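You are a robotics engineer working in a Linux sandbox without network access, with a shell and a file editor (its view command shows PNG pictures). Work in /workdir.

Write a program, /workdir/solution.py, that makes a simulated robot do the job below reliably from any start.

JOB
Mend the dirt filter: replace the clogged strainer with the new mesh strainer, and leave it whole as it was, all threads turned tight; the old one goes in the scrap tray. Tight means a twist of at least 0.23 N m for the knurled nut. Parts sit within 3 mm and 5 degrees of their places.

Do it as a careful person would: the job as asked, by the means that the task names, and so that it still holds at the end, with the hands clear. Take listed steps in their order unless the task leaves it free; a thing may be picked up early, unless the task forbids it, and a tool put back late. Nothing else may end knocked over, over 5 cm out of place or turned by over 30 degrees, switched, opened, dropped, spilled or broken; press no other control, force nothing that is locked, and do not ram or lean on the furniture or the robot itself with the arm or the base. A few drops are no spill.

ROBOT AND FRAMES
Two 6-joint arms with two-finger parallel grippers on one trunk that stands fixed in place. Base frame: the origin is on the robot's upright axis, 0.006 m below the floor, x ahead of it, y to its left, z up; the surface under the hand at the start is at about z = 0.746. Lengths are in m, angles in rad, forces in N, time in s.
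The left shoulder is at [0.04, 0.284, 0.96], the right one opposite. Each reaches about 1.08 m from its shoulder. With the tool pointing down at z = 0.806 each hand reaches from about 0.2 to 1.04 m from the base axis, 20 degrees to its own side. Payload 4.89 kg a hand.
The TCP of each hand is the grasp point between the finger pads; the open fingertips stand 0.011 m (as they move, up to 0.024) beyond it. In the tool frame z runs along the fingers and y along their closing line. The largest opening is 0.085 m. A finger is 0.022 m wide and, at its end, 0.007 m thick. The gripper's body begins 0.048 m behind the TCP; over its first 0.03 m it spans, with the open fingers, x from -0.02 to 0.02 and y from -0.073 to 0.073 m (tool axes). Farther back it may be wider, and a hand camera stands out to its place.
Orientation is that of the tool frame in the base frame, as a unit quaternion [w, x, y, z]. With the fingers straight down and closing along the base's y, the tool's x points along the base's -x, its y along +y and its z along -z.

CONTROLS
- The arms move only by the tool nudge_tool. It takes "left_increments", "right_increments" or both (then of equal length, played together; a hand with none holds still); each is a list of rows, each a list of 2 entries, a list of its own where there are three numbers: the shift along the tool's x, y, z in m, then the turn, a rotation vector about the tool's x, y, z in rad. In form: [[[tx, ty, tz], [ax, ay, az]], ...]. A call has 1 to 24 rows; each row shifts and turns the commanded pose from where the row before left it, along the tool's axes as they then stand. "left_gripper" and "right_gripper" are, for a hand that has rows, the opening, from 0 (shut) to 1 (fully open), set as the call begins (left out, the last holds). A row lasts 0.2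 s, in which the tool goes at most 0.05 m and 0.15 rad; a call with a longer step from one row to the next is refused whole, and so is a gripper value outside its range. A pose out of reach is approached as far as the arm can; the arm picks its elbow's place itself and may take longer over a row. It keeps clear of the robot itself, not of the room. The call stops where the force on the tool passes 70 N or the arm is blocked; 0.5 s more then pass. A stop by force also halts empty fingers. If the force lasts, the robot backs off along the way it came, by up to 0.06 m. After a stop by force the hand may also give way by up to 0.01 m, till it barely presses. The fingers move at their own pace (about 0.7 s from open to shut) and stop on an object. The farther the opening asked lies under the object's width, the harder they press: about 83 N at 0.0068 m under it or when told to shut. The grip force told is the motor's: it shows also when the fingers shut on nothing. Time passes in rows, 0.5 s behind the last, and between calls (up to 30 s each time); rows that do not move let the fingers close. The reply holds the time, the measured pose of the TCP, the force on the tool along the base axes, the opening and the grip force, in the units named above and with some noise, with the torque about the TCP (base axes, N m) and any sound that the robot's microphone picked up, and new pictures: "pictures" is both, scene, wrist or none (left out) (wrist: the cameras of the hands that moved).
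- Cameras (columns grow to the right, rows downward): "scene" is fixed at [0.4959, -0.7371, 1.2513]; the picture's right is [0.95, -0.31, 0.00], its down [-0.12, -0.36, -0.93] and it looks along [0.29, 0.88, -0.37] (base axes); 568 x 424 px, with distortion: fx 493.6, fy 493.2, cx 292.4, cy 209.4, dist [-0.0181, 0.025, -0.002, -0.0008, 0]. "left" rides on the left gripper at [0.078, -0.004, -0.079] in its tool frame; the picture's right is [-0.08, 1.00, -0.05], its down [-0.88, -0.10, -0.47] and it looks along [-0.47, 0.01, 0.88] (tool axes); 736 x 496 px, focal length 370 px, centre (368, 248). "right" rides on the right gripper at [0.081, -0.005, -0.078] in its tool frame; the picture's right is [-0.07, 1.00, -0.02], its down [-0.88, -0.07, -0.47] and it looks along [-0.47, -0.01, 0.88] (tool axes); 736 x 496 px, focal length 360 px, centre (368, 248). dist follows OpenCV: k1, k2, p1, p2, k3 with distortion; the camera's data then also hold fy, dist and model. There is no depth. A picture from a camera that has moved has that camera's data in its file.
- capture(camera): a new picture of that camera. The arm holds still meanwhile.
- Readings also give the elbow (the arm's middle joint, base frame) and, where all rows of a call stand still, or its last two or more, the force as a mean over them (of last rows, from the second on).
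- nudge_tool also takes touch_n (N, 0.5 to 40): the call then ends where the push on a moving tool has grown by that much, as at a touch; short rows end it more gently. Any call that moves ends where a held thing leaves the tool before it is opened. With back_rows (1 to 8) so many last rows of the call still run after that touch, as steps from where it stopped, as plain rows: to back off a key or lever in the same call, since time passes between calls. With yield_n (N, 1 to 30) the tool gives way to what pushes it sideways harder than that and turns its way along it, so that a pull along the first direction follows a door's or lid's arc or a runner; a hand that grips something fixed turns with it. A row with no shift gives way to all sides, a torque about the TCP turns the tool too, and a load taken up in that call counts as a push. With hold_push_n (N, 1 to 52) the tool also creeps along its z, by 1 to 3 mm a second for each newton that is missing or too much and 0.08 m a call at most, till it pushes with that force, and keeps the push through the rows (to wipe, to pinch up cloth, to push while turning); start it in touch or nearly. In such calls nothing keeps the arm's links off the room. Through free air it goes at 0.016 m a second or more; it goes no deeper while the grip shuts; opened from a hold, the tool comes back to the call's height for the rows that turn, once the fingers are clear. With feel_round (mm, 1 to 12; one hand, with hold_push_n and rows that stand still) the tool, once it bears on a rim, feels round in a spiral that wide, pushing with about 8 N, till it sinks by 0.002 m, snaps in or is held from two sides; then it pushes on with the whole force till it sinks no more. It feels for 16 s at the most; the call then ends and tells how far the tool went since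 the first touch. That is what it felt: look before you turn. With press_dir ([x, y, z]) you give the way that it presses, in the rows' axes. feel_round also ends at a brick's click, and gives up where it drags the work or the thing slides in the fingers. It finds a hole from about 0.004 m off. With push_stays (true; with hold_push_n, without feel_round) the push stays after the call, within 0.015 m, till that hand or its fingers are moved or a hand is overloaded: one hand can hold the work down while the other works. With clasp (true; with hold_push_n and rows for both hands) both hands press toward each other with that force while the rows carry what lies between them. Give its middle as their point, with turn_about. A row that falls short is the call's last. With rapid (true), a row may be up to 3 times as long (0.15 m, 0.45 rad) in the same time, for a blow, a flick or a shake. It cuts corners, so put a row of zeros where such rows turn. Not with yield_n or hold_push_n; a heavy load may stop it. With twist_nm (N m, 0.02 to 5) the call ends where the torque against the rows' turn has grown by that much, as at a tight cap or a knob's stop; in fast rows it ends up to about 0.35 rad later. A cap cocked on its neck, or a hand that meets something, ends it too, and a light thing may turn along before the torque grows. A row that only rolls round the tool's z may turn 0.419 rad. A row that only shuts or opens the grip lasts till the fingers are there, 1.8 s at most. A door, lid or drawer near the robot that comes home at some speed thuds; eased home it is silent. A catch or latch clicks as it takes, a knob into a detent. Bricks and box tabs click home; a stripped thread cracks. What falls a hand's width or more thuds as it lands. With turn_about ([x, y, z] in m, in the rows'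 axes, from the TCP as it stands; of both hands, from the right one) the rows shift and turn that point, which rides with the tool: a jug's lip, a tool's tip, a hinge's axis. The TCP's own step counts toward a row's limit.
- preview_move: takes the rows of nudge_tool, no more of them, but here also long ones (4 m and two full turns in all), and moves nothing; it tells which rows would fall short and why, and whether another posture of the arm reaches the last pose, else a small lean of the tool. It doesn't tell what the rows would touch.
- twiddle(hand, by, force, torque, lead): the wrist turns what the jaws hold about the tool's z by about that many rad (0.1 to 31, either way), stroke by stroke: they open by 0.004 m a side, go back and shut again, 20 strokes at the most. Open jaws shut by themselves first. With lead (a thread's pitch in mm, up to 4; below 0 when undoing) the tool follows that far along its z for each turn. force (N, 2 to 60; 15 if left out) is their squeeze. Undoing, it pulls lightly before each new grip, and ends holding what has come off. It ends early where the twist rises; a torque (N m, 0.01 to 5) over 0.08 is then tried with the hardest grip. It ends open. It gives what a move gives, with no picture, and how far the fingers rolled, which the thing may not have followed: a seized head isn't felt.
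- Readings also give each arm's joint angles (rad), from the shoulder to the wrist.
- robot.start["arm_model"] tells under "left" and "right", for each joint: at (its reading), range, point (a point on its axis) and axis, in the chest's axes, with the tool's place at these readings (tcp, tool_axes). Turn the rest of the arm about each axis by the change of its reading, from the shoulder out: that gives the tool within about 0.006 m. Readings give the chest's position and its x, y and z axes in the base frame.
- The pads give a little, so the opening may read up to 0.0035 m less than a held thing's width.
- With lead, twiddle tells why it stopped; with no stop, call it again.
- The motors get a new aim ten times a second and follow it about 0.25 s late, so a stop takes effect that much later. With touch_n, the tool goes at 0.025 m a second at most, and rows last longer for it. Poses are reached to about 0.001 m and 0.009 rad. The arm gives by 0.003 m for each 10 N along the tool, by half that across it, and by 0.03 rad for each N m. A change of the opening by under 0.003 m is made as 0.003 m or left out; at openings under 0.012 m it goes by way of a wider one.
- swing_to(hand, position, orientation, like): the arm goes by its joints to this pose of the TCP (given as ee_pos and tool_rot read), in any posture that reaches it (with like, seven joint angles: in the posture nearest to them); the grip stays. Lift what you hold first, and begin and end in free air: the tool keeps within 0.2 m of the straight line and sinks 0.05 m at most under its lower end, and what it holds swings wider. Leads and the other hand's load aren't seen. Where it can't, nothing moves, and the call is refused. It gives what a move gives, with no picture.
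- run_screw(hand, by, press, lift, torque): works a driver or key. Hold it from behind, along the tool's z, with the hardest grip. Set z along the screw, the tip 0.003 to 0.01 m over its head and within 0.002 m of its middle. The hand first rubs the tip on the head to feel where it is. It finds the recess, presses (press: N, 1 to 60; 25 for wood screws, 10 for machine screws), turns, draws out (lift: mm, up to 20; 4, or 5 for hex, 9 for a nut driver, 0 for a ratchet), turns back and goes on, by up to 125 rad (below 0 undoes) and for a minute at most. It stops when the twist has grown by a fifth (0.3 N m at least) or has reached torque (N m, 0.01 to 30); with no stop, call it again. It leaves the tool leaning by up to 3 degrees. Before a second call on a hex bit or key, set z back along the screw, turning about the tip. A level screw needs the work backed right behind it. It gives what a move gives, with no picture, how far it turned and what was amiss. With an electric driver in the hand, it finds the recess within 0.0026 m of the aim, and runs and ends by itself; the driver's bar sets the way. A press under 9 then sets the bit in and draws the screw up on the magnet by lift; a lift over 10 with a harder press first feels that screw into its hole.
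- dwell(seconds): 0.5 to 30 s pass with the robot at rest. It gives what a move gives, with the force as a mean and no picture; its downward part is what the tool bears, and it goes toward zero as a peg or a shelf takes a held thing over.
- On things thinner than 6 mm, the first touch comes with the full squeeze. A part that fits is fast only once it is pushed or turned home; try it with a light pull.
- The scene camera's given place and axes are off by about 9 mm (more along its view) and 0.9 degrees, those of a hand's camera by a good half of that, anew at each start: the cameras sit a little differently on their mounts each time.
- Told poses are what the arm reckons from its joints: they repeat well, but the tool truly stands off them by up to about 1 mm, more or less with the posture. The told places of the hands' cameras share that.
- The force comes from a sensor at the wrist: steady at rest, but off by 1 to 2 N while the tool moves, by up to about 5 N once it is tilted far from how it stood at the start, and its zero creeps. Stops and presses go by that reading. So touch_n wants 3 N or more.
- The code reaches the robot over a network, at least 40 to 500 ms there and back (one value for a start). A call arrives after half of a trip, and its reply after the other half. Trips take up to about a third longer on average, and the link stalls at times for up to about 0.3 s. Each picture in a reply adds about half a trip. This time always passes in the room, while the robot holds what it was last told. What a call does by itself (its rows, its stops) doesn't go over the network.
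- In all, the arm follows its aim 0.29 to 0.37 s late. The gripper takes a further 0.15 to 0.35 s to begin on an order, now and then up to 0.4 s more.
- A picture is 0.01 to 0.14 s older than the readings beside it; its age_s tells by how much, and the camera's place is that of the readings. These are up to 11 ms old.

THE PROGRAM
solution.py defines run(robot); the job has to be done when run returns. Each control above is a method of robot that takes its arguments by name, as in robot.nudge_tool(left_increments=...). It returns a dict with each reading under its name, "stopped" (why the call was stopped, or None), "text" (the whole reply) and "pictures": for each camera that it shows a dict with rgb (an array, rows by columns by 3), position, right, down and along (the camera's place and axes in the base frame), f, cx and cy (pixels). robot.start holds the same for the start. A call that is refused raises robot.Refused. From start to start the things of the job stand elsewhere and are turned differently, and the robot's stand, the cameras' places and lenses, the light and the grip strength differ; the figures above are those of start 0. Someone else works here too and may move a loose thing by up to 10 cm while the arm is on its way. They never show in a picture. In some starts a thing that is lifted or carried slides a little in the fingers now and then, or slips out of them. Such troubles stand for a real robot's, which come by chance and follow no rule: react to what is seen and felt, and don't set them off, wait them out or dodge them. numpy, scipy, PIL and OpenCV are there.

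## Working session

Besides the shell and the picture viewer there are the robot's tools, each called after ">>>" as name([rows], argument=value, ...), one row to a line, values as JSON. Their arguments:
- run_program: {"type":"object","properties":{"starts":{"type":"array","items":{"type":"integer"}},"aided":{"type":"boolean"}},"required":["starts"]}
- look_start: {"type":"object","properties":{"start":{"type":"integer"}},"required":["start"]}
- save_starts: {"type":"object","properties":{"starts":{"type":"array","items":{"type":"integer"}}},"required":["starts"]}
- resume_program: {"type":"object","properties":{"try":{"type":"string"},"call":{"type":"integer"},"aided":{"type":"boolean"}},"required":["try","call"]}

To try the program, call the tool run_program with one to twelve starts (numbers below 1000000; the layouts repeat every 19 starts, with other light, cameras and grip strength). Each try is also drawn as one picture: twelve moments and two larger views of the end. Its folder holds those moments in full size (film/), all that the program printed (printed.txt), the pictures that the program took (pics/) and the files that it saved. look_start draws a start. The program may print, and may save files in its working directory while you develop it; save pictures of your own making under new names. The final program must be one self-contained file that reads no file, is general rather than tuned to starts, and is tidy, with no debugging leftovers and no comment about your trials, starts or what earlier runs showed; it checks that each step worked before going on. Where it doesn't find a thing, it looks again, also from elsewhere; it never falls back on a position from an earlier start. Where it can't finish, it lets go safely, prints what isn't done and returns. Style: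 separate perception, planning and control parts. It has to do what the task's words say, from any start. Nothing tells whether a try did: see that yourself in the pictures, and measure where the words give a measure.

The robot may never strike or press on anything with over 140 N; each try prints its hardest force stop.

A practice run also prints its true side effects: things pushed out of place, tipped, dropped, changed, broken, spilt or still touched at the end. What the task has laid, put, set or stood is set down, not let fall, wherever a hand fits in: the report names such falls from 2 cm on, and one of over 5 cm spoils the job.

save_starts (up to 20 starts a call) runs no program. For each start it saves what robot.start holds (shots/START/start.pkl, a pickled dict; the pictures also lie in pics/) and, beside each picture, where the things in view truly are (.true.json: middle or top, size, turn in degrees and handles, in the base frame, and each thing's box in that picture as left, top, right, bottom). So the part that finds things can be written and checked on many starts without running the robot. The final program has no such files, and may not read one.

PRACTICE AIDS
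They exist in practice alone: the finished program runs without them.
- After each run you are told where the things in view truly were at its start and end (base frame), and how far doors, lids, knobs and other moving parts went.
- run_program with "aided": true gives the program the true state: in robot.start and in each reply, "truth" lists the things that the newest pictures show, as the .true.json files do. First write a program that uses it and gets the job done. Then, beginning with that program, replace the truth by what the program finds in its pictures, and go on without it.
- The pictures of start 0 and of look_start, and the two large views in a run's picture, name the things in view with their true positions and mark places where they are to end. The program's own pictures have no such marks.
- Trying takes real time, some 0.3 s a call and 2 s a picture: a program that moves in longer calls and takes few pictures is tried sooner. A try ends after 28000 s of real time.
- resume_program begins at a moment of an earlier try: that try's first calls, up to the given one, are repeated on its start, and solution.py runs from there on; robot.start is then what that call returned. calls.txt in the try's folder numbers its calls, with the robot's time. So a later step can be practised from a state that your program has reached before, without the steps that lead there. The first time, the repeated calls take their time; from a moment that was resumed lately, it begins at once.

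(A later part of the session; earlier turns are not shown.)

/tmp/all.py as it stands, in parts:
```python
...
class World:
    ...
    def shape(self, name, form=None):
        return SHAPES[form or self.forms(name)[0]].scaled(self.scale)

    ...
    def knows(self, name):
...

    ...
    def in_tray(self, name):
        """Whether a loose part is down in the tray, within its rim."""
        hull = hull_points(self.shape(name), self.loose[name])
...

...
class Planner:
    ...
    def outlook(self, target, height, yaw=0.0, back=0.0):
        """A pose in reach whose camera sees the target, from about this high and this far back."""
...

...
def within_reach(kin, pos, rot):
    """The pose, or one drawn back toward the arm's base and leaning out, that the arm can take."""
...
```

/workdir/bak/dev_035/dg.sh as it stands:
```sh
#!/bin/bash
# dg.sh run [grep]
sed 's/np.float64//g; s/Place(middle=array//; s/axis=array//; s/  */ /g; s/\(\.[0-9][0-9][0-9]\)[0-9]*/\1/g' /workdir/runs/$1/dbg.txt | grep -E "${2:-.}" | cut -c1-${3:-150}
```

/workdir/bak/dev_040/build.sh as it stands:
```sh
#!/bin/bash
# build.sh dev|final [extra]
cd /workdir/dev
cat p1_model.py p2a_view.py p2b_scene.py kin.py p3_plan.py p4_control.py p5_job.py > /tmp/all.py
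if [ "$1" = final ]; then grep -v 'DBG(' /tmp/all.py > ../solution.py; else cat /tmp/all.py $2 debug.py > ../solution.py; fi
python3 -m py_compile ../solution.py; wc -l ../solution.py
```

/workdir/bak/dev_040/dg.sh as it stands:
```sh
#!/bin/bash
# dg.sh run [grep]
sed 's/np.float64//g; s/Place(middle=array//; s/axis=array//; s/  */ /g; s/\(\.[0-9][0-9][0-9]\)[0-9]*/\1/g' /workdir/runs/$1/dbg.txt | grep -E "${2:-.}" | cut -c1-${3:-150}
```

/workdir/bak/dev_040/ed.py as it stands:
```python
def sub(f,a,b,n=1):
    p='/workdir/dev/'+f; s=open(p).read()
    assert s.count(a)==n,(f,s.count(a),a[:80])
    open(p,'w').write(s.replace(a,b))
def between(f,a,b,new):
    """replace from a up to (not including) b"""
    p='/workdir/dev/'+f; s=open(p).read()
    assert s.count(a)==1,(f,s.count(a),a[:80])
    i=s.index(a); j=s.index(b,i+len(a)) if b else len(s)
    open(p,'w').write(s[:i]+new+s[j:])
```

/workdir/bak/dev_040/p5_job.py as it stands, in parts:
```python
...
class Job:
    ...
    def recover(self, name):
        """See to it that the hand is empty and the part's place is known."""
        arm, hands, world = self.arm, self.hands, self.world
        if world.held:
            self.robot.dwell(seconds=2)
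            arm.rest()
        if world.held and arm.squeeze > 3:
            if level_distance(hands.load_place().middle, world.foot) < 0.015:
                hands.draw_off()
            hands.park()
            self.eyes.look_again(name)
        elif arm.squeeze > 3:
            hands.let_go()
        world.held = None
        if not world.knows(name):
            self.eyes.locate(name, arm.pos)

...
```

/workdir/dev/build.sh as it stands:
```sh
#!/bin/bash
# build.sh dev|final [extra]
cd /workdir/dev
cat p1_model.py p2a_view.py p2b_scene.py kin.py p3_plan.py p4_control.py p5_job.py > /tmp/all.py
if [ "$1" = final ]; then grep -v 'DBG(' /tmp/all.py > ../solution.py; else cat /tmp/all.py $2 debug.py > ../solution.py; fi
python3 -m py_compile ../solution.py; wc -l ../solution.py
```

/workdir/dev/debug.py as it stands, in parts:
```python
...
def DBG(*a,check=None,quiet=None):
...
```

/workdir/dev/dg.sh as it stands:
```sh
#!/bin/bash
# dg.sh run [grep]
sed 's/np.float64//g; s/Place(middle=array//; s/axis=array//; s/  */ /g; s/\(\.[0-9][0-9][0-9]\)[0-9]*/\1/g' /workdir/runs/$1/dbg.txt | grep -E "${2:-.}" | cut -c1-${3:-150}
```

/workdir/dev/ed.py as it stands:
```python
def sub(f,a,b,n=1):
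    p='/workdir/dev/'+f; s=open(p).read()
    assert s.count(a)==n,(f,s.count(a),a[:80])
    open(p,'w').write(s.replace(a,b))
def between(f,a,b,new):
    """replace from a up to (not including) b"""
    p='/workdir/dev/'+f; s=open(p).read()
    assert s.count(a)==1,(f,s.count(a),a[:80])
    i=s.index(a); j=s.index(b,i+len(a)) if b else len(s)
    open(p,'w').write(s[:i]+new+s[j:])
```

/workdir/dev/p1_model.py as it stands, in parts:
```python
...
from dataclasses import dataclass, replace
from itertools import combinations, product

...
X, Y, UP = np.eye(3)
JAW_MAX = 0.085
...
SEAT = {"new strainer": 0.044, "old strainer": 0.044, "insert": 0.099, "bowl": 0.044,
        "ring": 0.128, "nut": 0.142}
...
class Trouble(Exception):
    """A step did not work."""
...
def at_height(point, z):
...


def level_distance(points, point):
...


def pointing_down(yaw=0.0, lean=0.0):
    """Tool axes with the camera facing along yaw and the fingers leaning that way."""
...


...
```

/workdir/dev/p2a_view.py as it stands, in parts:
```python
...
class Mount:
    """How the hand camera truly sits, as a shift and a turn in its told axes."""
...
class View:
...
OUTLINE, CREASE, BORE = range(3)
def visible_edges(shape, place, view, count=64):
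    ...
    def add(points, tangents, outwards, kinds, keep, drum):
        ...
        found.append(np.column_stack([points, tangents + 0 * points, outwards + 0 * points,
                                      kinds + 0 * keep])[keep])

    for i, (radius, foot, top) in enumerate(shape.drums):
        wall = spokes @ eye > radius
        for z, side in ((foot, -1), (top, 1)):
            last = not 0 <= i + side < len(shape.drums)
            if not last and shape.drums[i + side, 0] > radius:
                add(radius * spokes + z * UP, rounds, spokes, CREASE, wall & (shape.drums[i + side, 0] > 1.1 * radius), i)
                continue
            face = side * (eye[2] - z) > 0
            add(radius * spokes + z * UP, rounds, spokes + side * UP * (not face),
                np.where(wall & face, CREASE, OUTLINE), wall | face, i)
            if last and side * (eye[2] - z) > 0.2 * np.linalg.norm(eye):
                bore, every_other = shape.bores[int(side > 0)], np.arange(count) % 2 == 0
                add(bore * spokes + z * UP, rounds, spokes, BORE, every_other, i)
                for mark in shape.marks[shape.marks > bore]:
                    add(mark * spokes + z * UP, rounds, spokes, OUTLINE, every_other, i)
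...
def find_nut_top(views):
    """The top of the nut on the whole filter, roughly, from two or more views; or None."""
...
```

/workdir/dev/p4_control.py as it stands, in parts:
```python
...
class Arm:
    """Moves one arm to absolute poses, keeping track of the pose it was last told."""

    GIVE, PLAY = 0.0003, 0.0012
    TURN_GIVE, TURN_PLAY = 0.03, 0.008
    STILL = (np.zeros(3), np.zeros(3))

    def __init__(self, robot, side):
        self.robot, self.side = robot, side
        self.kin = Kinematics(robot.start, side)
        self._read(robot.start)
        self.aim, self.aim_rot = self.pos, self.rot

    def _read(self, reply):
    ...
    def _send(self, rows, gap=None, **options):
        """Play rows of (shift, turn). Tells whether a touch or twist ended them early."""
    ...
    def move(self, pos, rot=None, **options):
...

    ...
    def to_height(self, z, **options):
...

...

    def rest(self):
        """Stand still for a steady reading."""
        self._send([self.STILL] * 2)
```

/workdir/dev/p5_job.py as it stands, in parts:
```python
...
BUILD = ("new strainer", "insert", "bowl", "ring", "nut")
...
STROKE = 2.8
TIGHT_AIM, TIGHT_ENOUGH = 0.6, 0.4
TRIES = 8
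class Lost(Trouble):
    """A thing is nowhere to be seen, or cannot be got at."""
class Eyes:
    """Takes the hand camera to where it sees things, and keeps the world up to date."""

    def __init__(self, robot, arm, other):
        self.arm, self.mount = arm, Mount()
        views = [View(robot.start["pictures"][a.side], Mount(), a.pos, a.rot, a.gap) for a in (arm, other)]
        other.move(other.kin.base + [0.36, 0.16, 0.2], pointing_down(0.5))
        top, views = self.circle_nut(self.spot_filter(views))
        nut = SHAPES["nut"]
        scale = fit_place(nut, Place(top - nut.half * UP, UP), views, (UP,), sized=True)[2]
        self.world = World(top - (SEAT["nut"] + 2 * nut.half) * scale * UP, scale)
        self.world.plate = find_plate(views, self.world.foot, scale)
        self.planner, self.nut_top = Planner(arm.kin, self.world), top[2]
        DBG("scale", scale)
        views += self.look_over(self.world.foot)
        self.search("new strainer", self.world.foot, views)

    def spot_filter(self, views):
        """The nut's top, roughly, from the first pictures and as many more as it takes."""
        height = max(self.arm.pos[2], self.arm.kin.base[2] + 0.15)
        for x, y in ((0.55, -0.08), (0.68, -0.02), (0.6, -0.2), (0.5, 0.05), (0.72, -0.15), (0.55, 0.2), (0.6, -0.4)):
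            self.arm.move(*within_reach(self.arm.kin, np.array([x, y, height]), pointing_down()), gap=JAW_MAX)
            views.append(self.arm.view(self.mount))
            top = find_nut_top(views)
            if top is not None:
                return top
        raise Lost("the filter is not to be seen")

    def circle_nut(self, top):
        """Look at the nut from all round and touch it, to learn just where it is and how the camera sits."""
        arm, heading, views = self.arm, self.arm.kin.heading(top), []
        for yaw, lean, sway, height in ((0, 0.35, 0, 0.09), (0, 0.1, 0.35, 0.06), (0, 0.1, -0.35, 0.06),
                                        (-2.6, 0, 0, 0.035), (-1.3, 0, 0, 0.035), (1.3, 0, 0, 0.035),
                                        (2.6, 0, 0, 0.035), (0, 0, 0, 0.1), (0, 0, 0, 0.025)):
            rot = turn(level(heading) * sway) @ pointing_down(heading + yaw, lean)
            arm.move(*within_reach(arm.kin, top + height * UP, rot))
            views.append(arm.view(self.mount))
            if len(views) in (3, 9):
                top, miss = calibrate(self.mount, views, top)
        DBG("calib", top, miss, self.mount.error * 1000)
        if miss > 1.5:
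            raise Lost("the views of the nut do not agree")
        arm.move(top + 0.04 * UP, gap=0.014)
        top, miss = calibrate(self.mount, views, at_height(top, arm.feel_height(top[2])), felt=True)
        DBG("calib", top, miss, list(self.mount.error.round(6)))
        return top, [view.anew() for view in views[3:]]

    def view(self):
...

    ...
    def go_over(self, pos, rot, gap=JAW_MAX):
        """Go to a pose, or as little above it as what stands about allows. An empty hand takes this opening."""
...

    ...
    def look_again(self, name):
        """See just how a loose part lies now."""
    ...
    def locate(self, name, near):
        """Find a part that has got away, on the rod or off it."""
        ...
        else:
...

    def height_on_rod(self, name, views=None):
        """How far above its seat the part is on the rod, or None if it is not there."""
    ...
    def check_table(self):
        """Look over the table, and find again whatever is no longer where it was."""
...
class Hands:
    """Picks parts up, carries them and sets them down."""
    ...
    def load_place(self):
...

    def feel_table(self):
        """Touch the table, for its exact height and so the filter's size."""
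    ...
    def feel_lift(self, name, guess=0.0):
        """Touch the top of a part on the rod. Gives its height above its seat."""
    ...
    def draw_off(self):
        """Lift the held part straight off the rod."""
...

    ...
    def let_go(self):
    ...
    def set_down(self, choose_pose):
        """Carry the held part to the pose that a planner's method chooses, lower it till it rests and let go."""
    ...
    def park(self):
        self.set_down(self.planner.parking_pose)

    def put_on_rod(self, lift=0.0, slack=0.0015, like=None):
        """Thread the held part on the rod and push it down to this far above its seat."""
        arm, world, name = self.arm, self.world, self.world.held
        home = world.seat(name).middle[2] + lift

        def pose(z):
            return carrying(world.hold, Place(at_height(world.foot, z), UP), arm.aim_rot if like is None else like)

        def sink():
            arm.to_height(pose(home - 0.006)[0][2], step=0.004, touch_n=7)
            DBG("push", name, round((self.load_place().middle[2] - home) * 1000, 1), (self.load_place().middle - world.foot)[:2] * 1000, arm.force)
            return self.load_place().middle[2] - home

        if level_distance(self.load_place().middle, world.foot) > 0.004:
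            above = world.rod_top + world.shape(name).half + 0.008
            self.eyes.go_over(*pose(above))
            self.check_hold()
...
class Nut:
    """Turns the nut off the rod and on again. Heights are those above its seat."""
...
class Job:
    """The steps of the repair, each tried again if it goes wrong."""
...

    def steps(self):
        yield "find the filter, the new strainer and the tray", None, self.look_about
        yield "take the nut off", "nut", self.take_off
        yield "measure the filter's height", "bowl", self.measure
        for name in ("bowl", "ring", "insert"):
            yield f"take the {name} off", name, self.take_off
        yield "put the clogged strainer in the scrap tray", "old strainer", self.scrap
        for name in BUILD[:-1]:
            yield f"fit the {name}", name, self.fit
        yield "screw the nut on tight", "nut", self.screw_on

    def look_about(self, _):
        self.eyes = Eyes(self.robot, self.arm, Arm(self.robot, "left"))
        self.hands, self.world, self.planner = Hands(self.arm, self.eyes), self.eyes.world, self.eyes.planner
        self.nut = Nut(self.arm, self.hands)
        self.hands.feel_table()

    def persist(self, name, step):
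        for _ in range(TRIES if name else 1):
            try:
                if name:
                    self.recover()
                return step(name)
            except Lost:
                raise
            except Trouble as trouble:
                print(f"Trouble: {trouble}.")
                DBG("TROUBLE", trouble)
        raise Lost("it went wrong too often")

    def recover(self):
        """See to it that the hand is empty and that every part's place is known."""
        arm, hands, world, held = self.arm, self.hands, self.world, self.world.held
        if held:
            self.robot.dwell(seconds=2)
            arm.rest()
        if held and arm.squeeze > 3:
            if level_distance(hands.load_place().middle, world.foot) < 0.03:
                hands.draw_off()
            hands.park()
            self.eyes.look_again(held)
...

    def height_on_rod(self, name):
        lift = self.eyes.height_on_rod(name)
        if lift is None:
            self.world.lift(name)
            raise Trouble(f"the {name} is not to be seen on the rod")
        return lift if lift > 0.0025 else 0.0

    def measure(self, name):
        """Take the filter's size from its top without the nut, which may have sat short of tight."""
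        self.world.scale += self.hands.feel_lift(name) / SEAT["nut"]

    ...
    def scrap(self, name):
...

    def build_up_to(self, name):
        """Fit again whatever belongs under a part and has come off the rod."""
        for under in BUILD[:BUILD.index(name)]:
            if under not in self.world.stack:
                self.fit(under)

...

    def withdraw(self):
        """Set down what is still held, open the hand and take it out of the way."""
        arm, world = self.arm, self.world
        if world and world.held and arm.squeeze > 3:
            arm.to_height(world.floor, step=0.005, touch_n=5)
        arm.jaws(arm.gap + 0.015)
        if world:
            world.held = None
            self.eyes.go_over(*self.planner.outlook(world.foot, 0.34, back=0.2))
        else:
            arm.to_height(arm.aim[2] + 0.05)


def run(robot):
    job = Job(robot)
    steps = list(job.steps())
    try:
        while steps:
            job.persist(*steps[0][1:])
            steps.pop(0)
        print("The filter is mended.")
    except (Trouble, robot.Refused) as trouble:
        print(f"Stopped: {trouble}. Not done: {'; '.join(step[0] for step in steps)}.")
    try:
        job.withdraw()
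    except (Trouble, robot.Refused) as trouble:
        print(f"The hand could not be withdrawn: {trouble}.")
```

```bash
cd /workdir/dev; python3 - <<'EOF'
from ed import *
sub('p2a_view.py','''                add(radius * spokes + z * UP, rounds, spokes, CREASE, wall & (shape.drums[i + side, 0] > 1.1 * radius), i)
''','''                ledge = shape.drums[i + side, 0] > 1.1 * radius
                add(radius * spokes + z * UP, rounds, spokes, CREASE, wall & ledge, i)
''')
sub('p5_job.py','TIGHT_AIM, TIGHT_ENOUGH = 0.6, 0.4','TIGHT_AIM, TIGHT_ENOUGH = 0.55, 0.4')
sub('p5_job.py','''        top, views = self.circle_nut(self.spot_filter(views))
''','''        top, views = self.find_filter(views)
''')
between('p5_job.py','    def spot_filter(self, views):','    def circle_nut','''    def find_filter(self, views):
        """Add views from over the table till the nut is found. Gives its top and close views of it."""
        arm = self.arm
        height = max(arm.pos[2], arm.kin.base[2] + 0.15)
        for station in self.LOOKOUTS:
            arm.move(*within_reach(arm.kin, at_height(station, height), pointing_down()), gap=JAW_MAX)
            views.append(arm.view(Mount()))
            top = find_nut_top(views)
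            if top is not None:
                with suppress(Trouble):
                    return self.circle_nut(top)
                arm.to_height(arm.aim[2] + 0.04)
        raise Lost("the filter is not to be seen")

''')
sub('p5_job.py','''    """Takes the hand camera to where it sees things, and keeps the world up to date."""

''','''    """Takes the hand camera to where it sees things, and keeps the world up to date."""

    LOOKOUTS = (0.55, -0.08), (0.68, -0.02), (0.6, -0.2), (0.5, 0.05), (0.72, -0.15), (0.55, 0.2), (0.6, -0.4)

''')
sub('p5_job.py','''            raise Lost("the views of the nut do not agree")''','''            raise Trouble("the views of the nut do not agree")''')
between('p5_job.py','    def steps(self):','    def height_on_rod(self, name):\n        lift = self.eyes','''    def steps(self):
        """Each step in words, and as a call that can be repeated."""
        yield "find the filter, the new strainer and the tray", self.look_about
        yield "feel the table's height", lambda: self.hands.feel_table()
        yield "take the nut off", partial(self.take_off, "nut")
        yield "measure the filter's height", self.measure
        for name in ("bowl", "ring", "insert"):
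            yield f"take the {name} off", partial(self.take_off, name)
        yield "put the clogged strainer in the scrap tray", partial(self.scrap, "old strainer")
        for name in BUILD[:-1]:
            yield f"fit the {name}", partial(self.fit, name)
        yield "screw the nut on tight", partial(self.screw_on, "nut")
        yield "see that the clogged strainer is still in the tray", partial(self.check_scrap, "old strainer")

    def persist(self, step):
        for _ in range(TRIES if self.world else 1):
            try:
                if self.world:
                    self.recover()
                return step()
            except Lost:
                raise
            except Trouble as trouble:
                print(f"Trouble: {trouble}.")
                DBG("TROUBLE", trouble)
        raise Lost("the step could not be done")

    def recover(self):
        """See to it that the hand is empty and that every part's place is known."""
        world, parked = self.world, self.hands.empty()
        if parked:
            self.eyes.look_again(parked)
            if world.stack:
                self.height_on_rod(world.stack[-1])
        for name in ("old strainer", *BUILD):
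            if not world.knows(name):
                self.eyes.locate(name, self.arm.pos)

    def look_about(self):
        self.eyes = Eyes(self.robot, self.arm, Arm(self.robot, "left"))
        self.hands, self.world, self.planner = Hands(self.arm, self.eyes), self.eyes.world, self.eyes.planner
        self.nut = Nut(self.arm, self.hands)

''')
sub('p5_job.py','''    def height_on_rod(self, name):
        lift = self.eyes''','''    def height_on_rod(self, name):
        """How far above its seat a part is that ought to be on the rod."""
        lift = self.eyes''')
sub('p5_job.py','''    def measure(self, name):''','''    def measure(self):''')
sub('p5_job.py','''self.hands.feel_lift(name) / SEAT["nut"]''','''self.hands.feel_lift("bowl") / SEAT["nut"]''')
sub('p5_job.py','''        self.set_down(self.planner.parking_pose)

''','''        self.set_down(self.planner.parking_pose)

    def empty(self):
        """Get the fingers free after a mishap. Gives the name of the part that was parked for it, if any."""
        arm, world, name = self.arm, self.world, self.world.held
        if name:
            arm.rest(seconds=2)
        if name and arm.squeeze > 3:
            if level_distance(self.load_place().middle, world.foot) < 0.03:
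                self.draw_off()
            self.park()
            return name
        if arm.squeeze > 3:
            self.let_go()
        world.held = None
        return None

''')
sub('p4_control.py','''    def rest(self):
        """Stand still for a steady reading."""
        self._send([self.STILL] * 2)''','''    def rest(self, seconds=0.4):
        """Stand still for a steady reading."""
        self._send([self.STILL] * round(seconds / self.ROW_TIME))''')
sub('p4_control.py','''    STILL = (np''','''    ROW_TIME = 0.2
    STILL = (np''')
sub('p5_job.py','''    def build_up_to(self, name):''','''    def check_scrap(self, name):
        self.eyes.check_table()
        self.eyes.look_again(name)
        if not self.world.in_tray(name):
            self.scrap(name)

    def build_up_to(self, name):''')
between('p5_job.py','    def withdraw(self):',None,'''    def withdraw(self):
        """Set down what is still held, open the hand and take it out of the way."""
        arm, world = self.arm, self.world
        if not world:
            arm.to_height(arm.aim[2] + 0.05)
            return
        with suppress(Trouble):
            self.hands.empty()
        if world.held:
            arm.to_height(world.floor, step=0.005, touch_n=5)
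            self.hands.let_go()
        self.eyes.go_over(*self.planner.outlook(world.foot, 0.34, back=0.2))


def run(robot):
    job, failures = Job(robot), (Trouble, robot.Refused, ValueError, LookupError, cv2.error)
    steps = list(job.steps())
    try:
        while steps:
            job.persist(steps[0][1])
            steps.pop(0)
        print("The filter is mended.")
    except failures as failure:
        print(f"Stopped: {failure}. Not done: {'; '.join(words for words, _ in steps)}.")
    try:
        job.withdraw()
    except failures as failure:
        print(f"The hand could not be withdrawn: {failure}.")
''')
sub('p1_model.py','from itertools import','from functools import partial\nfrom itertools import')
EOF
./build.sh final; python3 lint.py; sed -n '/^class Job/,$p' p5_job.py
```

```text
2049 ../solution.py
long function visible_edges 44
unused def run
unused arg tray_pose pos
undefined set()
['# Shapes', '# Heights on the filter above the table, at nominal size.', '# Perception', '# Planning', "    # How high above a part's foot the pads bear on it, and the fingertips end.", '        else:  # A strainer is held so that the palm stays clear of the rod.', '# Control', '# The job']
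class Job:
    """The steps of the repair, each tried again if it goes wrong."""

    def __init__(self, robot):
        self.robot, self.arm = robot, Arm(robot, "right")
        self.eyes = self.hands = self.nut = self.world = self.planner = None

    def steps(self):
        """Each step in words, and as a call that can be repeated."""
        yield "find the filter, the new strainer and the tray", self.look_about
        yield "feel the table's height", lambda: self.hands.feel_table()
        yield "take the nut off", partial(self.take_off, "nut")
        yield "measure the filter's height", self.measure
        for name in ("bowl", "ring", "insert"):
            yield f"take the {name} off", partial(self.take_off, name)
        yield "put the clogged strainer in the scrap tray", partial(self.scrap, "old strainer")
        for name in BUILD[:-1]:
            yield f"fit the {name}", partial(self.fit, name)
        yield "screw the nut on tight", partial(self.screw_on, "nut")
        yield "see that the clogged strainer is still in the tray", partial(self.check_scrap, "old strainer")

    def persist(self, step):
        for _ in range(TRIES if self.world else 1):
            try:
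                if self.world:
                    self.recover()
                return step()
            except Lost:
                raise
            except Trouble as trouble:
                print(f"Trouble: {trouble}.")
                DBG("TROUBLE", trouble)
        raise Lost("the step could not be done")

    def recover(self):
        """See to it that the hand is empty and that every part's place is known."""
        world, parked = self.world, self.hands.empty()
        if parked:
            self.eyes.look_again(parked)
            if world.stack:
                self.height_on_rod(world.stack[-1])
        for name in ("old strainer", *BUILD):
            if not world.knows(name):
                self.eyes.locate(name, self.arm.pos)

    def look_about(self):
        self.eyes = Eyes(self.robot, self.arm, Arm(self.robot, "left"))
        self.hands, self.world, self.planner = Hands(self.arm, self.eyes), self.eyes.world, self.eyes.planner
        self.nut = Nut(self.arm, self.hands)

    def height_on_rod(self, name):
        """How far above its seat a part is that ought to be on the rod."""
        lift = self.eyes.height_on_rod(name)
        if lift is None:
            self.world.lift(name)
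            raise Trouble(f"the {name} is not to be seen on the rod")
        return lift if lift > 0.0025 else 0.0

    def measure(self):
        """Take the filter's size from its top without the nut, which may have sat short of tight."""
        self.world.scale += self.hands.feel_lift("bowl") / SEAT["nut"]

    def take_off(self, name):
        world, hands = self.world, self.hands
        if name in world.stack:
            self.eyes.check_table()
            lift = self.height_on_rod(name)
            if name == "nut":
                self.nut.undo(hands.feel_lift(name, lift))
            else:
                hands.take_from_rod(name, pointing_down(self.planner.yaw), lift)
            if name == "insert":
                hands.draw_off_alone()
            else:
                hands.draw_off()
            hands.park()
        if name in world.loose:
            self.stand_up(name)

    def stand_up(self, name):
        """See to it that a loose part stands upright where the hand can take it from straight above."""
        world, planner = self.world, self.planner
        for _ in range(6):
            for rider in world.riders(name):
                self.stand_up(rider)
                self.eyes.look_again(name)
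            if world.stands(name) and planner.grasps(name, world.loose[name]):
                return
            grasps = (grasp for grasp, _ in planner.righting_grasps(name, world.loose[name]))
            grasp = next((g for g in grasps if planner.parking_pose(name, g.hold, g.pos, g.rot)), None)
            if grasp is None:
                self.eyes.search(name, world.loose[name].middle)
            else:
                self.hands.pick_up(name, grasp)
                self.hands.park()
                self.eyes.look_again(name)
        raise Lost(f"the {name} cannot be stood up where the fingers get at it")

    def fetch(self, name):
        self.build_up_to(name)
        self.eyes.check_table()
        self.stand_up(name)
        self.hands.pick_up(name, self.planner.grasps(name, self.world.loose[name])[0])

    def scrap(self, name):
        world, planner, hands = self.world, self.planner, self.hands

        def first_for_tray(grasps):
            return next((g for g in grasps if planner.tray_pose(name, g.hold, g.pos, g.rot)), None)

        self.eyes.check_table()
        if name in world.stack:
            grasps = [planner.grasp_at(name, world.seat(name), pointing_down(planner.yaw, lean))
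                      for lean in (0, 0.15, 0.3, 0.45)]
            hands.take_from_rod(name, (first_for_tray(grasps) or grasps[0]).rot, self.height_on_rod(name))
            hands.draw_off()
        else:
            if not first_for_tray(planner.grasps(name, world.loose[name], planner.LEANS)):
                if world.in_tray(name):
                    return
                self.stand_up(name)
            grasp = first_for_tray(planner.grasps(name, world.loose[name], planner.LEANS))
            if grasp is None:
                raise Lost("the tray is out of reach")
            hands.pick_up(name, grasp)
        hands.set_down(planner.tray_pose)
        self.eyes.look_again(name)
        self.eyes.find_tray()
        if not world.in_tray(name):
            raise Trouble(f"the {name} is not in the tray")

    def check_scrap(self, name):
        self.eyes.check_table()
        self.eyes.look_again(name)
        if not self.world.in_tray(name):
            self.scrap(name)

    def build_up_to(self, name):
        """Fit again whatever belongs under a part and has come off the rod."""
        for under in BUILD[:BUILD.index(name)]:
            if under not in self.world.stack:
                self.fit(under)

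    def fit(self, name):
        world, hands = self.world, self.hands
        if name == "ring" and world.ring_on_bowl:
            return
        if name in world.stack:
            hands.take_from_rod(name, pointing_down(self.planner.yaw), self.height_on_rod(name))
        else:
            self.fetch(name)
        hands.put_on_rod()
        self.arm.to_height(self.arm.pos[2] - 0.008, step=0.001, touch_n=15)
        hands.let_go()
        world.stack.append(name)
        if hands.feel_lift(name, self.height_on_rod(name)) > 0.0015:
            raise Trouble(f"the {name} is not down on its seat")

    def screw_on(self, name):
        if name in self.world.stack:
            lift = self.hands.feel_lift(name, self.height_on_rod(name))
        else:
            self.fetch(name)
            lift = self.nut.start()
        twist = self.nut.run_down(lift)
        lift = self.hands.feel_lift(name, self.height_on_rod(name))
        if lift > 0.0015:
            self.nut.undo(lift)
            raise Trouble("the nut did not get down to its seat")
        if twist < TIGHT_ENOUGH:
            raise Trouble("the nut did not come tight")
        print(f"The nut is on its seat and bore {twist:.2f} N m.")

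    def withdraw(self):
        """Set down what is still held, open the hand and take it out of the way."""
        arm, world = self.arm, self.world
        if not world:
            arm.to_height(arm.aim[2] + 0.05)
            return
        with suppress(Trouble):
            self.hands.empty()
        if world.held:
            arm.to_height(world.floor, step=0.005, touch_n=5)
            self.hands.let_go()
        self.eyes.go_over(*self.planner.outlook(world.foot, 0.34, back=0.2))


def run(robot):
    job, failures = Job(robot), (Trouble, robot.Refused, ValueError, LookupError, cv2.error)
    steps = list(job.steps())
    try:
        while steps:
            job.persist(steps[0][1])
            steps.pop(0)
        print("The filter is mended.")
    except failures as failure:
        print(f"Stopped: {failure}. Not done: {'; '.join(words for words, _ in steps)}.")
    try:
        job.withdraw()
    except failures as failure:
        print(f"The hand could not be withdrawn: {failure}.")
```

```bash
cd /workdir/dev; python3 - <<'EOF'
from ed import *
sub('p5_job.py','''        if name:
            arm.rest(seconds=2)
''','''        if name:
            with suppress(Slipped):
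                arm.rest(seconds=2)
            arm.rest()
''')
sub('p5_job.py','''        if world.held:
            arm.to_height(world.floor, step=0.005, touch_n=5)
            self.hands.let_go()
''','''        if world.held and arm.squeeze > 3:
            arm.to_height(world.floor, step=0.005, touch_n=5)
        self.hands.let_go()
''')
sub('p5_job.py','''    except failures as failure:
        print(f"Stopped''','''    except failures as failure:
        DBG("STOPPED", __import__("traceback").format_exc())
        print(f"Stopped''')
EOF
./build.sh dev
```

```text
2149 ../solution.py
```

>>> run_program(starts=[78,79,80,81,82,83,84,85,86,87], aided=true)

```text
start 78: the program ran to its end; ended at 946 s after 507 calls; force stops 0; side effects: none; picture: runs/045_start78/film.png
truly, at the start (base frame, m): mesh strainer middle [0.515, -0.237, 0.782], turned -13.0 degrees; filter bowl middle [0.633, -0.093, 0.841], turned -94.0 degrees; magnet ring middle [0.633, -0.093, 0.893], turned -94.0 degrees; knurled nut middle [0.633, -0.093, 0.909], turned -94.0 degrees; scrap tray top [0.628, 0.136, 0.754], turned -92.0 degrees; scrap tray middle [0.628, 0.136, 0.766], turned -92.0 degrees
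truly, at the end (base frame, m): mesh strainer middle [0.633, -0.092, 0.828], turned -13.0 degrees; filter bowl middle [0.632, -0.093, 0.841], turned -94.0 degrees; magnet ring middle [0.632, -0.093, 0.893], turned -94.0 degrees; knurled nut middle [0.633, -0.093, 0.909], turned 31.0 degrees; clogged strainer middle [0.63, 0.133, 0.786], turned -94.0 degrees; scrap tray top [0.628, 0.136, 0.754], turned -92.0 degrees
The nut is on its seat and bore 0.56 N m.
The filter is mended.

start 79: the program ran to its end; ended at 1100 s after 542 calls; force stops 0; side effects: none; picture: runs/045_start79/film.png
truly, at the start (base frame, m): mesh strainer middle [0.503, -0.126, 0.764], turned -178.0 degrees; filter bowl middle [0.661, -0.082, 0.817], turned -94.0 degrees; magnet ring middle [0.661, -0.082, 0.864], turned -94.0 degrees; knurled nut middle [0.661, -0.082, 0.88], turned -98.0 degrees; scrap tray top [0.675, 0.118, 0.739], turned -93.0 degrees
truly, at the end (base frame, m): mesh strainer middle [0.661, -0.083, 0.806], turned -178.0 degrees; filter bowl middle [0.662, -0.082, 0.817], turned -93.0 degrees; magnet ring middle [0.662, -0.082, 0.864], turned -93.0 degrees; knurled nut middle [0.661, -0.082, 0.879], turned -164.0 degrees; clogged strainer middle [0.642, 0.104, 0.768], turned -93.0 degrees; scrap tray top [0.675, 0.118, 0.739], turned -93.0 degrees
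The nut is on its seat and bore 0.59 N m.
The filter is mended.

start 80: the program ran to its end; ended at 1140 s after 552 calls; force stops 0; side effects: none; picture: runs/045_start80/film.png
truly, at the start (base frame, m): mesh strainer middle [0.852, -0.033, 0.765], turned 121.0 degrees; filter bowl middle [0.68, -0.053, 0.82], turned -98.0 degrees; magnet ring middle [0.68, -0.053, 0.869], turned -98.0 degrees; knurled nut middle [0.68, -0.053, 0.884], turned 82.0 degrees; scrap tray top [0.693, 0.174, 0.74], turned -103.0 degrees; scrap tray middle [0.693, 0.174, 0.751], turned -103.0 degrees
truly, at the end (base frame, m): filter bowl middle [0.68, -0.053, 0.82], turned -98.0 degrees; magnet ring middle [0.68, -0.053, 0.869], turned -98.0 degrees; knurled nut middle [0.68, -0.053, 0.884], turned -76.0 degrees; clogged strainer middle [0.693, 0.171, 0.769], turned -98.0 degrees; scrap tray top [0.693, 0.174, 0.74], turned -103.0 degrees
The nut is on its seat and bore 0.67 N m.
The filter is mended.

start 81: the program ran to its end; ended at 1366 s after 603 calls; force stops 0; side effects: none; picture: runs/045_start81/film.png
truly, at the start (base frame, m): mesh strainer middle [0.616, -0.297, 0.773], turned -167.0 degrees; filter bowl middle [0.637, -0.156, 0.831], turned -96.0 degrees; magnet ring middle [0.637, -0.156, 0.881], turned -96.0 degrees; knurled nut middle [0.637, -0.156, 0.898], turned 5.0 degrees; scrap tray top [0.638, 0.074, 0.747], turned -98.0 degrees
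truly, at the end (base frame, m): mesh strainer middle [0.638, -0.157, 0.818], turned -167.0 degrees; filter bowl middle [0.637, -0.156, 0.831], turned -96.0 degrees; magnet ring middle [0.637, -0.156, 0.881], turned -96.0 degrees; knurled nut middle [0.637, -0.156, 0.896], turned 99.0 degrees; clogged strainer middle [0.638, 0.069, 0.777], turned -95.0 degrees; scrap tray top [0.638, 0.074, 0.747], turned -98.0 degrees
The nut is on its seat and bore 0.61 N m.
The filter is mended.

start 82: the program ran to its end; ended at 1208 s after 540 calls; force stops 0; side effects: none; picture: runs/045_start82/film.png
truly, at the start (base frame, m): mesh strainer middle [0.598, -0.275, 0.765], turned -84.0 degrees; filter bowl middle [0.671, -0.141, 0.818], turned -98.0 degrees; magnet ring middle [0.671, -0.141, 0.863], turned -98.0 degrees; knurled nut middle [0.671, -0.141, 0.877], turned -98.0 degrees; scrap tray top [0.717, 0.066, 0.742], turned -79.0 degrees; scrap tray middle [0.717, 0.066, 0.753], turned -79.0 degrees
truly, at the end (base frame, m): mesh strainer middle [0.671, -0.142, 0.806], turned -84.0 degrees; filter bowl middle [0.67, -0.142, 0.818], turned -98.0 degrees; magnet ring middle [0.67, -0.142, 0.863], turned -99.0 degrees; knurled nut middle [0.671, -0.141, 0.877], turned 77.0 degrees; clogged strainer middle [0.722, 0.068, 0.77], turned -98.0 degrees; scrap tray top [0.717, 0.066, 0.742], turned -79.0 degrees
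The nut is on its seat and bore 0.55 N m.
The filter is mended.

start 83: the program ran to its end; ended at 1126 s after 524 calls; force stops 0; side effects: none; picture: runs/045_start83/film.png
truly, at the start (base frame, m): mesh strainer middle [0.775, -0.184, 0.776], turned -116.0 degrees; filter bowl middle [0.694, -0.087, 0.833], turned -100.0 degrees; magnet ring middle [0.694, -0.087, 0.883], turned -100.0 degrees; knurled nut middle [0.694, -0.087, 0.899], turned -100.0 degrees; scrap tray top [0.71, 0.129, 0.748], turned -83.0 degrees
truly, at the end (base frame, m): mesh strainer middle [0.695, -0.087, 0.821], turned -117.0 degrees; filter bowl middle [0.694, -0.087, 0.833], turned -100.0 degrees; magnet ring middle [0.694, -0.087, 0.883], turned -100.0 degrees; knurled nut middle [0.694, -0.087, 0.899], turned 78.0 degrees; clogged strainer middle [0.711, 0.128, 0.779], turned -100.0 degrees; scrap tray top [0.71, 0.129, 0.748], turned -83.0 degrees
The nut is on its seat and bore 0.59 N m.
The filter is mended.

start 84: the program ran to its end; ended at 1045 s after 578 calls; force stops 0; side effects: none; picture: runs/045_start84/film.png
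truly, at the start (base frame, m): mesh strainer middle [0.739, -0.006, 0.777], turned -53.0 degrees; filter bowl middle [0.62, 0.044, 0.829], turned -85.0 degrees; magnet ring middle [0.62, 0.044, 0.875], turned -85.0 degrees; knurled nut middle [0.62, 0.044, 0.89], turned -80.0 degrees; scrap tray top [0.58, 0.264, 0.753], turned -88.0 degrees; scrap tray middle [0.58, 0.264, 0.763], turned -88.0 degrees
truly, at the end (base frame, m): mesh strainer middle [0.621, 0.044, 0.818], turned -53.0 degrees; filter bowl middle [0.62, 0.044, 0.829], turned -86.0 degrees; magnet ring middle [0.62, 0.044, 0.875], turned -86.0 degrees; knurled nut middle [0.62, 0.044, 0.889], turned 26.0 degrees; clogged strainer middle [0.58, 0.272, 0.781], turned -85.0 degrees; scrap tray top [0.58, 0.264, 0.753], turned -88.0 degrees
The nut is on its seat and bore 0.56 N m.
The filter is mended.

start 85: the program ran to its end; ended at 965 s after 571 calls; force stops 0; side effects: none; picture: runs/045_start85/film.png
truly, at the start (base frame, m): mesh strainer middle [0.447, -0.184, 0.763], turned 33.0 degrees; filter bowl middle [0.576, -0.18, 0.821], turned -94.0 degrees; magnet ring middle [0.576, -0.18, 0.872], turned -94.0 degrees; knurled nut middle [0.576, -0.18, 0.888], turned 49.0 degrees; scrap tray top [0.575, 0.066, 0.735], turned -92.0 degrees; scrap tray middle [0.575, 0.066, 0.746], turned -92.0 degrees
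truly, at the end (base frame, m): mesh strainer middle [0.577, -0.179, 0.809], turned 32.0 degrees; filter bowl middle [0.575, -0.18, 0.821], turned -93.0 degrees; magnet ring middle [0.575, -0.18, 0.872], turned -93.0 degrees; knurled nut middle [0.576, -0.18, 0.888], turned -50.0 degrees; clogged strainer middle [0.575, 0.06, 0.767], turned -94.0 degrees; scrap tray top [0.575, 0.066, 0.735], turned -92.0 degrees
Trouble: the new strainer was not as it had been seen.
The nut is on its seat and bore 0.51 N m.
The filter is mended.

start 86: the program ran to its end; ended at 1195 s after 580 calls; force stops 0; side effects: none; picture: runs/045_start86/film.png
truly, at the start (base frame, m): mesh strainer middle [0.736, 0.036, 0.767], turned 104.0 degrees; filter bowl middle [0.636, -0.005, 0.826], turned -87.0 degrees; magnet ring middle [0.636, -0.005, 0.878], turned -87.0 degrees; knurled nut middle [0.636, -0.005, 0.895], turned 132.0 degrees; scrap tray top [0.597, 0.233, 0.739], turned -75.0 degrees; scrap tray middle [0.597, 0.233, 0.75], turned -75.0 degrees
truly, at the end (base frame, m): mesh strainer middle [0.637, -0.005, 0.813], turned 103.0 degrees; filter bowl middle [0.637, -0.005, 0.826], turned -87.0 degrees; magnet ring middle [0.637, -0.005, 0.878], turned -87.0 degrees; knurled nut middle [0.636, -0.005, 0.894], turned 30.0 degrees; clogged strainer middle [0.596, 0.233, 0.771], turned -87.0 degrees; scrap tray top [0.597, 0.233, 0.739], turned -75.0 degrees
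The nut is on its seat and bore 0.59 N m.
The filter is mended.

start 87: the program ran to its end; ended at 955 s after 544 calls; force stops 0; side effects: none; picture: runs/045_start87/film.png
truly, at the start (base frame, m): mesh strainer middle [0.871, -0.183, 0.765], turned 109.0 degrees; filter bowl middle [0.853, -0.085, 0.821], turned -81.0 degrees; magnet ring middle [0.853, -0.085, 0.87], turned -81.0 degrees; knurled nut middle [0.853, -0.085, 0.885], turned -81.0 degrees; scrap tray top [0.82, 0.161, 0.738], turned -101.0 degrees
truly, at the end (base frame, m): mesh strainer middle [0.853, -0.084, 0.809], turned 109.0 degrees; filter bowl middle [0.853, -0.084, 0.821], turned -82.0 degrees; magnet ring middle [0.853, -0.084, 0.87], turned -82.0 degrees; knurled nut middle [0.853, -0.085, 0.885], turned 108.0 degrees; clogged strainer middle [0.822, 0.157, 0.768], turned -82.0 degrees; scrap tray top [0.82, 0.161, 0.738], turned -101.0 degrees
The nut is on its seat and bore 0.61 N m.
The filter is mended.
```

```bash
cd /workdir/dev; ./dg.sh 045_start79 'table|old strainer|gone|JUMP|!!' 330; echo; ./dg.sh 045_start80 'new strainer|insert' 150 | tail -22; for s in 78 79 80 81 82 83 84 85 86 87; do echo == $s; ./dg.sh 045_start$s 'JUMP [^k]|!!|TROUBLE|gone|TRUESLIDE|table' 150; done
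```

```text
[59 140s] table 0.735 0.736 0.965 Block(foot=array([0.673, 0.117, 0.735]), heading=(1.570), half=array([0.07 , 0.057]), height=0.03, rounding=0.0) Block(foot=array([ 0.956, -0.205, 0.735]), heading=(-0.069), half=array([0.1 , 0.222]), height=(0.28), rounding=0.0)
[118 293s] JUMP knurled nut since 71 [0.661, -0.082, 0.88] -> [0.661, -0.082, 0.886] 0
[196 432s] on rod old strainer 0.125 0.937 ERR [-0.2 -0.5 0.7] tilt 0/0
[218 472s] on rod old strainer -1.126 0.921 ERR [ 0.1 -0.4 -0.6] tilt 0/0
[226 485s] hold old strainer [-0. 0.3 32.8] 0.88 seen [-1.3 -0.1 2. ] 0 0.033 36.6 ERR [ 0.1 -0.4 0.6] tilt 0/0
[231 496s] in hand old strainer [ 0.600 -0. -1.341] 6.361e-15 0.930 ERR [-0.1 0.2 1. ] tilt 0/0
[234 501s] set down old strainer [1.455 0.288 0.140] ([0.673, 0.117, 0.768]), ([0., 0., 1.]))
[248 529s] closer old strainer ([0.675, 0.118, 0.767]), ([ 0.000, -0.000, 1. ])) 0.968 ERR [ 0.2 0.1 -0.3] tilt 0/0
[532 1073s] JUMP clogged strainer since 528 [0.675, 0.118, 0.768] -> [0.642, 0.104, 0.768] 0
[539 1090s] closer old strainer ([0.641, 0.104, 0.767]), ([0.006, 0.001, 1. ])) 0.959 ERR [-0.2 0.6 -0.6] tilt 0/0

[202 446s] in hand insert [-0.151 -0. 0.019 ] 6.361e-15 1.0 ERR [ 0.3 -0.5 -0.1] tilt 0/0
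[205 451s] set down insert [-0.240 0.442 -0.254] ([ 0.650, -0.207, 0.746]), ([0., 0., 1.]))
[264 562s] approach new strainer 0.936 ERR [-0.2 -0.3 0.4] tilt 0/0
[267 566s] approach new strainer 0.991 ERR [-0.3 -0.3 0.4] tilt 0/0
[270 570s] approach new strainer 1.0 ERR [-0.4 -0.5 0.4] tilt 0/0
[271 572s] flip new strainer 1.0 0.993
[275 577s] hold new strainer [ 0.1 -0.2 36.4] 0.98 seen [-1.4 0.1 2. ] 0 0.034 28.2 ERR [-0.5 -0.4 0.4] tilt 0/0
[279 584s] in hand new strainer [ 0.119 -0. -0.409] 5.123e-17 0.882 ERR [ 0.1 -0.1 0.1] tilt 0/0
[285 590s] in hand new strainer [ 0.113 0. -0.151] 5.123e-17 0.873 ERR [-0.5 -0.4 0.1] tilt 0/0
[290 602s] push new strainer 0.8 [ 0.126 -0.165] [-1.9 0.8 1.7]
[302 627s] on rod new strainer -0.812 0.973 ERR [ 0.6 0.1 -1.1] tilt 0/0
[306 635s] felt new strainer -0.634
[313 646s] approach insert 0.912 ERR [ 0.4 -0.4 0.6] tilt 0/0
[316 650s] approach insert 0.929 ERR [ 0.3 -0.8 0.6] tilt 0/0
[319 655s] approach insert 1.0 ERR [ 0.2 -0.5 0.6] tilt 0/0
[320 657s] flip insert 1.0 0.668
[327 665s] hold insert [-0.6 -0.1 24.5] 1.0 seen [-0.904 -0.027 1.077] -8.674e-19 0.024 33.7 ERR [ 0.2 -0.1 0.6] tilt 0/0
[331 672s] in hand insert [0.064 0. 0.436] 2.485e-17 1.0 ERR [0.6 0. 0.3] tilt 0/0
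[336 677s] in hand insert [-0.017 -0. 0.263] 2.485e-17 0.986 ERR [0.3 0. 0.2] tilt 0/0
[339 684s] push insert 0.1 [0.090 0.270] [-0.4 0.6 1.3]
[351 709s] on rod insert -0.786 0.939 ERR [ 0.5 -0.1 -0.5] tilt 0/0
[355 717s] felt insert -0.266
== 78
[58 105s] table 0.750 0.751 1.062 Block(foot=array([0.627, 0.132, 0.750]), heading=(1.570), half=array([0.07 , 0.055]), height=0.03, rounding=0.0) Blo
== 79
[59 140s] table 0.735 0.736 0.965 Block(foot=array([0.673, 0.117, 0.735]), heading=(1.570), half=array([0.07 , 0.057]), height=0.03, rounding=0.0) Blo
[532 1073s] JUMP clogged strainer since 528 [0.675, 0.118, 0.768] -> [0.642, 0.104, 0.768] 0
== 80
[59 135s] table 0.735 0.735 0.990 Block(foot=array([0.693, 0.170, 0.735]), heading=(1.325), half=array([0.08 , 0.062]), height=0.03, rounding=0.0) Blo
== 81
[58 130s] table 0.743 0.743 1.034 Block(foot=array([0.637, 0.069, 0.743]), heading=(1.373), half=array([0.074 , 0.060]), height=0.03, rounding=0.0) Bl
== 82
[58 129s] table 0.737 0.733 0.929 Block(foot=array([0.720, 0.067, 0.737]), heading=(0.291), half=array([0.065, 0.079]), height=0.03, rounding=0.0) Blo
== 83
[57 125s] table 0.745 0.743 1.026 Block(foot=array([0.709, 0.128, 0.745]), heading=(0.141), half=array([0.064, 0.078]), height=0.03, rounding=0.0) Blo
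== 84
[58 98s] table 0.749 0.748 0.939 Block(foot=array([0.578 , 0.271, 0.749]), heading=(1.570), half=array([0.057, 0.057]), height=0.03, rounding=0.0) Blo
[395 687s] !! call [0.62, 0.043, 0.861] stopped in row 3 (right hand): it sank and bears again, or is held from two sides; the com None []
== 85
[59 99s] table 0.731 0.732 1.044 Block(foot=array([0.572, 0.060, 0.731]), heading=(1.570), half=array([0.07 , 0.062]), height=0.03, rounding=0.0) Bloc
[268 469s] JUMP mesh strainer since 265 [0.447, -0.184, 0.763] -> [0.365, -0.181, 0.763] 0
[288 502s] TROUBLE the new strainer was not as it had been seen
== 86
[117 295s] table 0.735 0.734 1.066 Block(foot=array([0.594, 0.233, 0.735]), heading=(0.321), half=array([0.058, 0.083]), height=0.03, rounding=0.0) Bl
[479 955s] in hand nut [0.284 0. 0.171] 1.597e-17 0.934 ERR [-1.3 0.2 0.5] tilt 0/0 TRUESLIDE [1.8 0.6 0.4]
== 87
[58 96s] table 0.734 0.733 1.006 Block(foot=array([0.821, 0.156, 0.734]), heading=(1.249), half=array([0.073, 0.069]), height=0.03, rounding=0.0) Bloc
```

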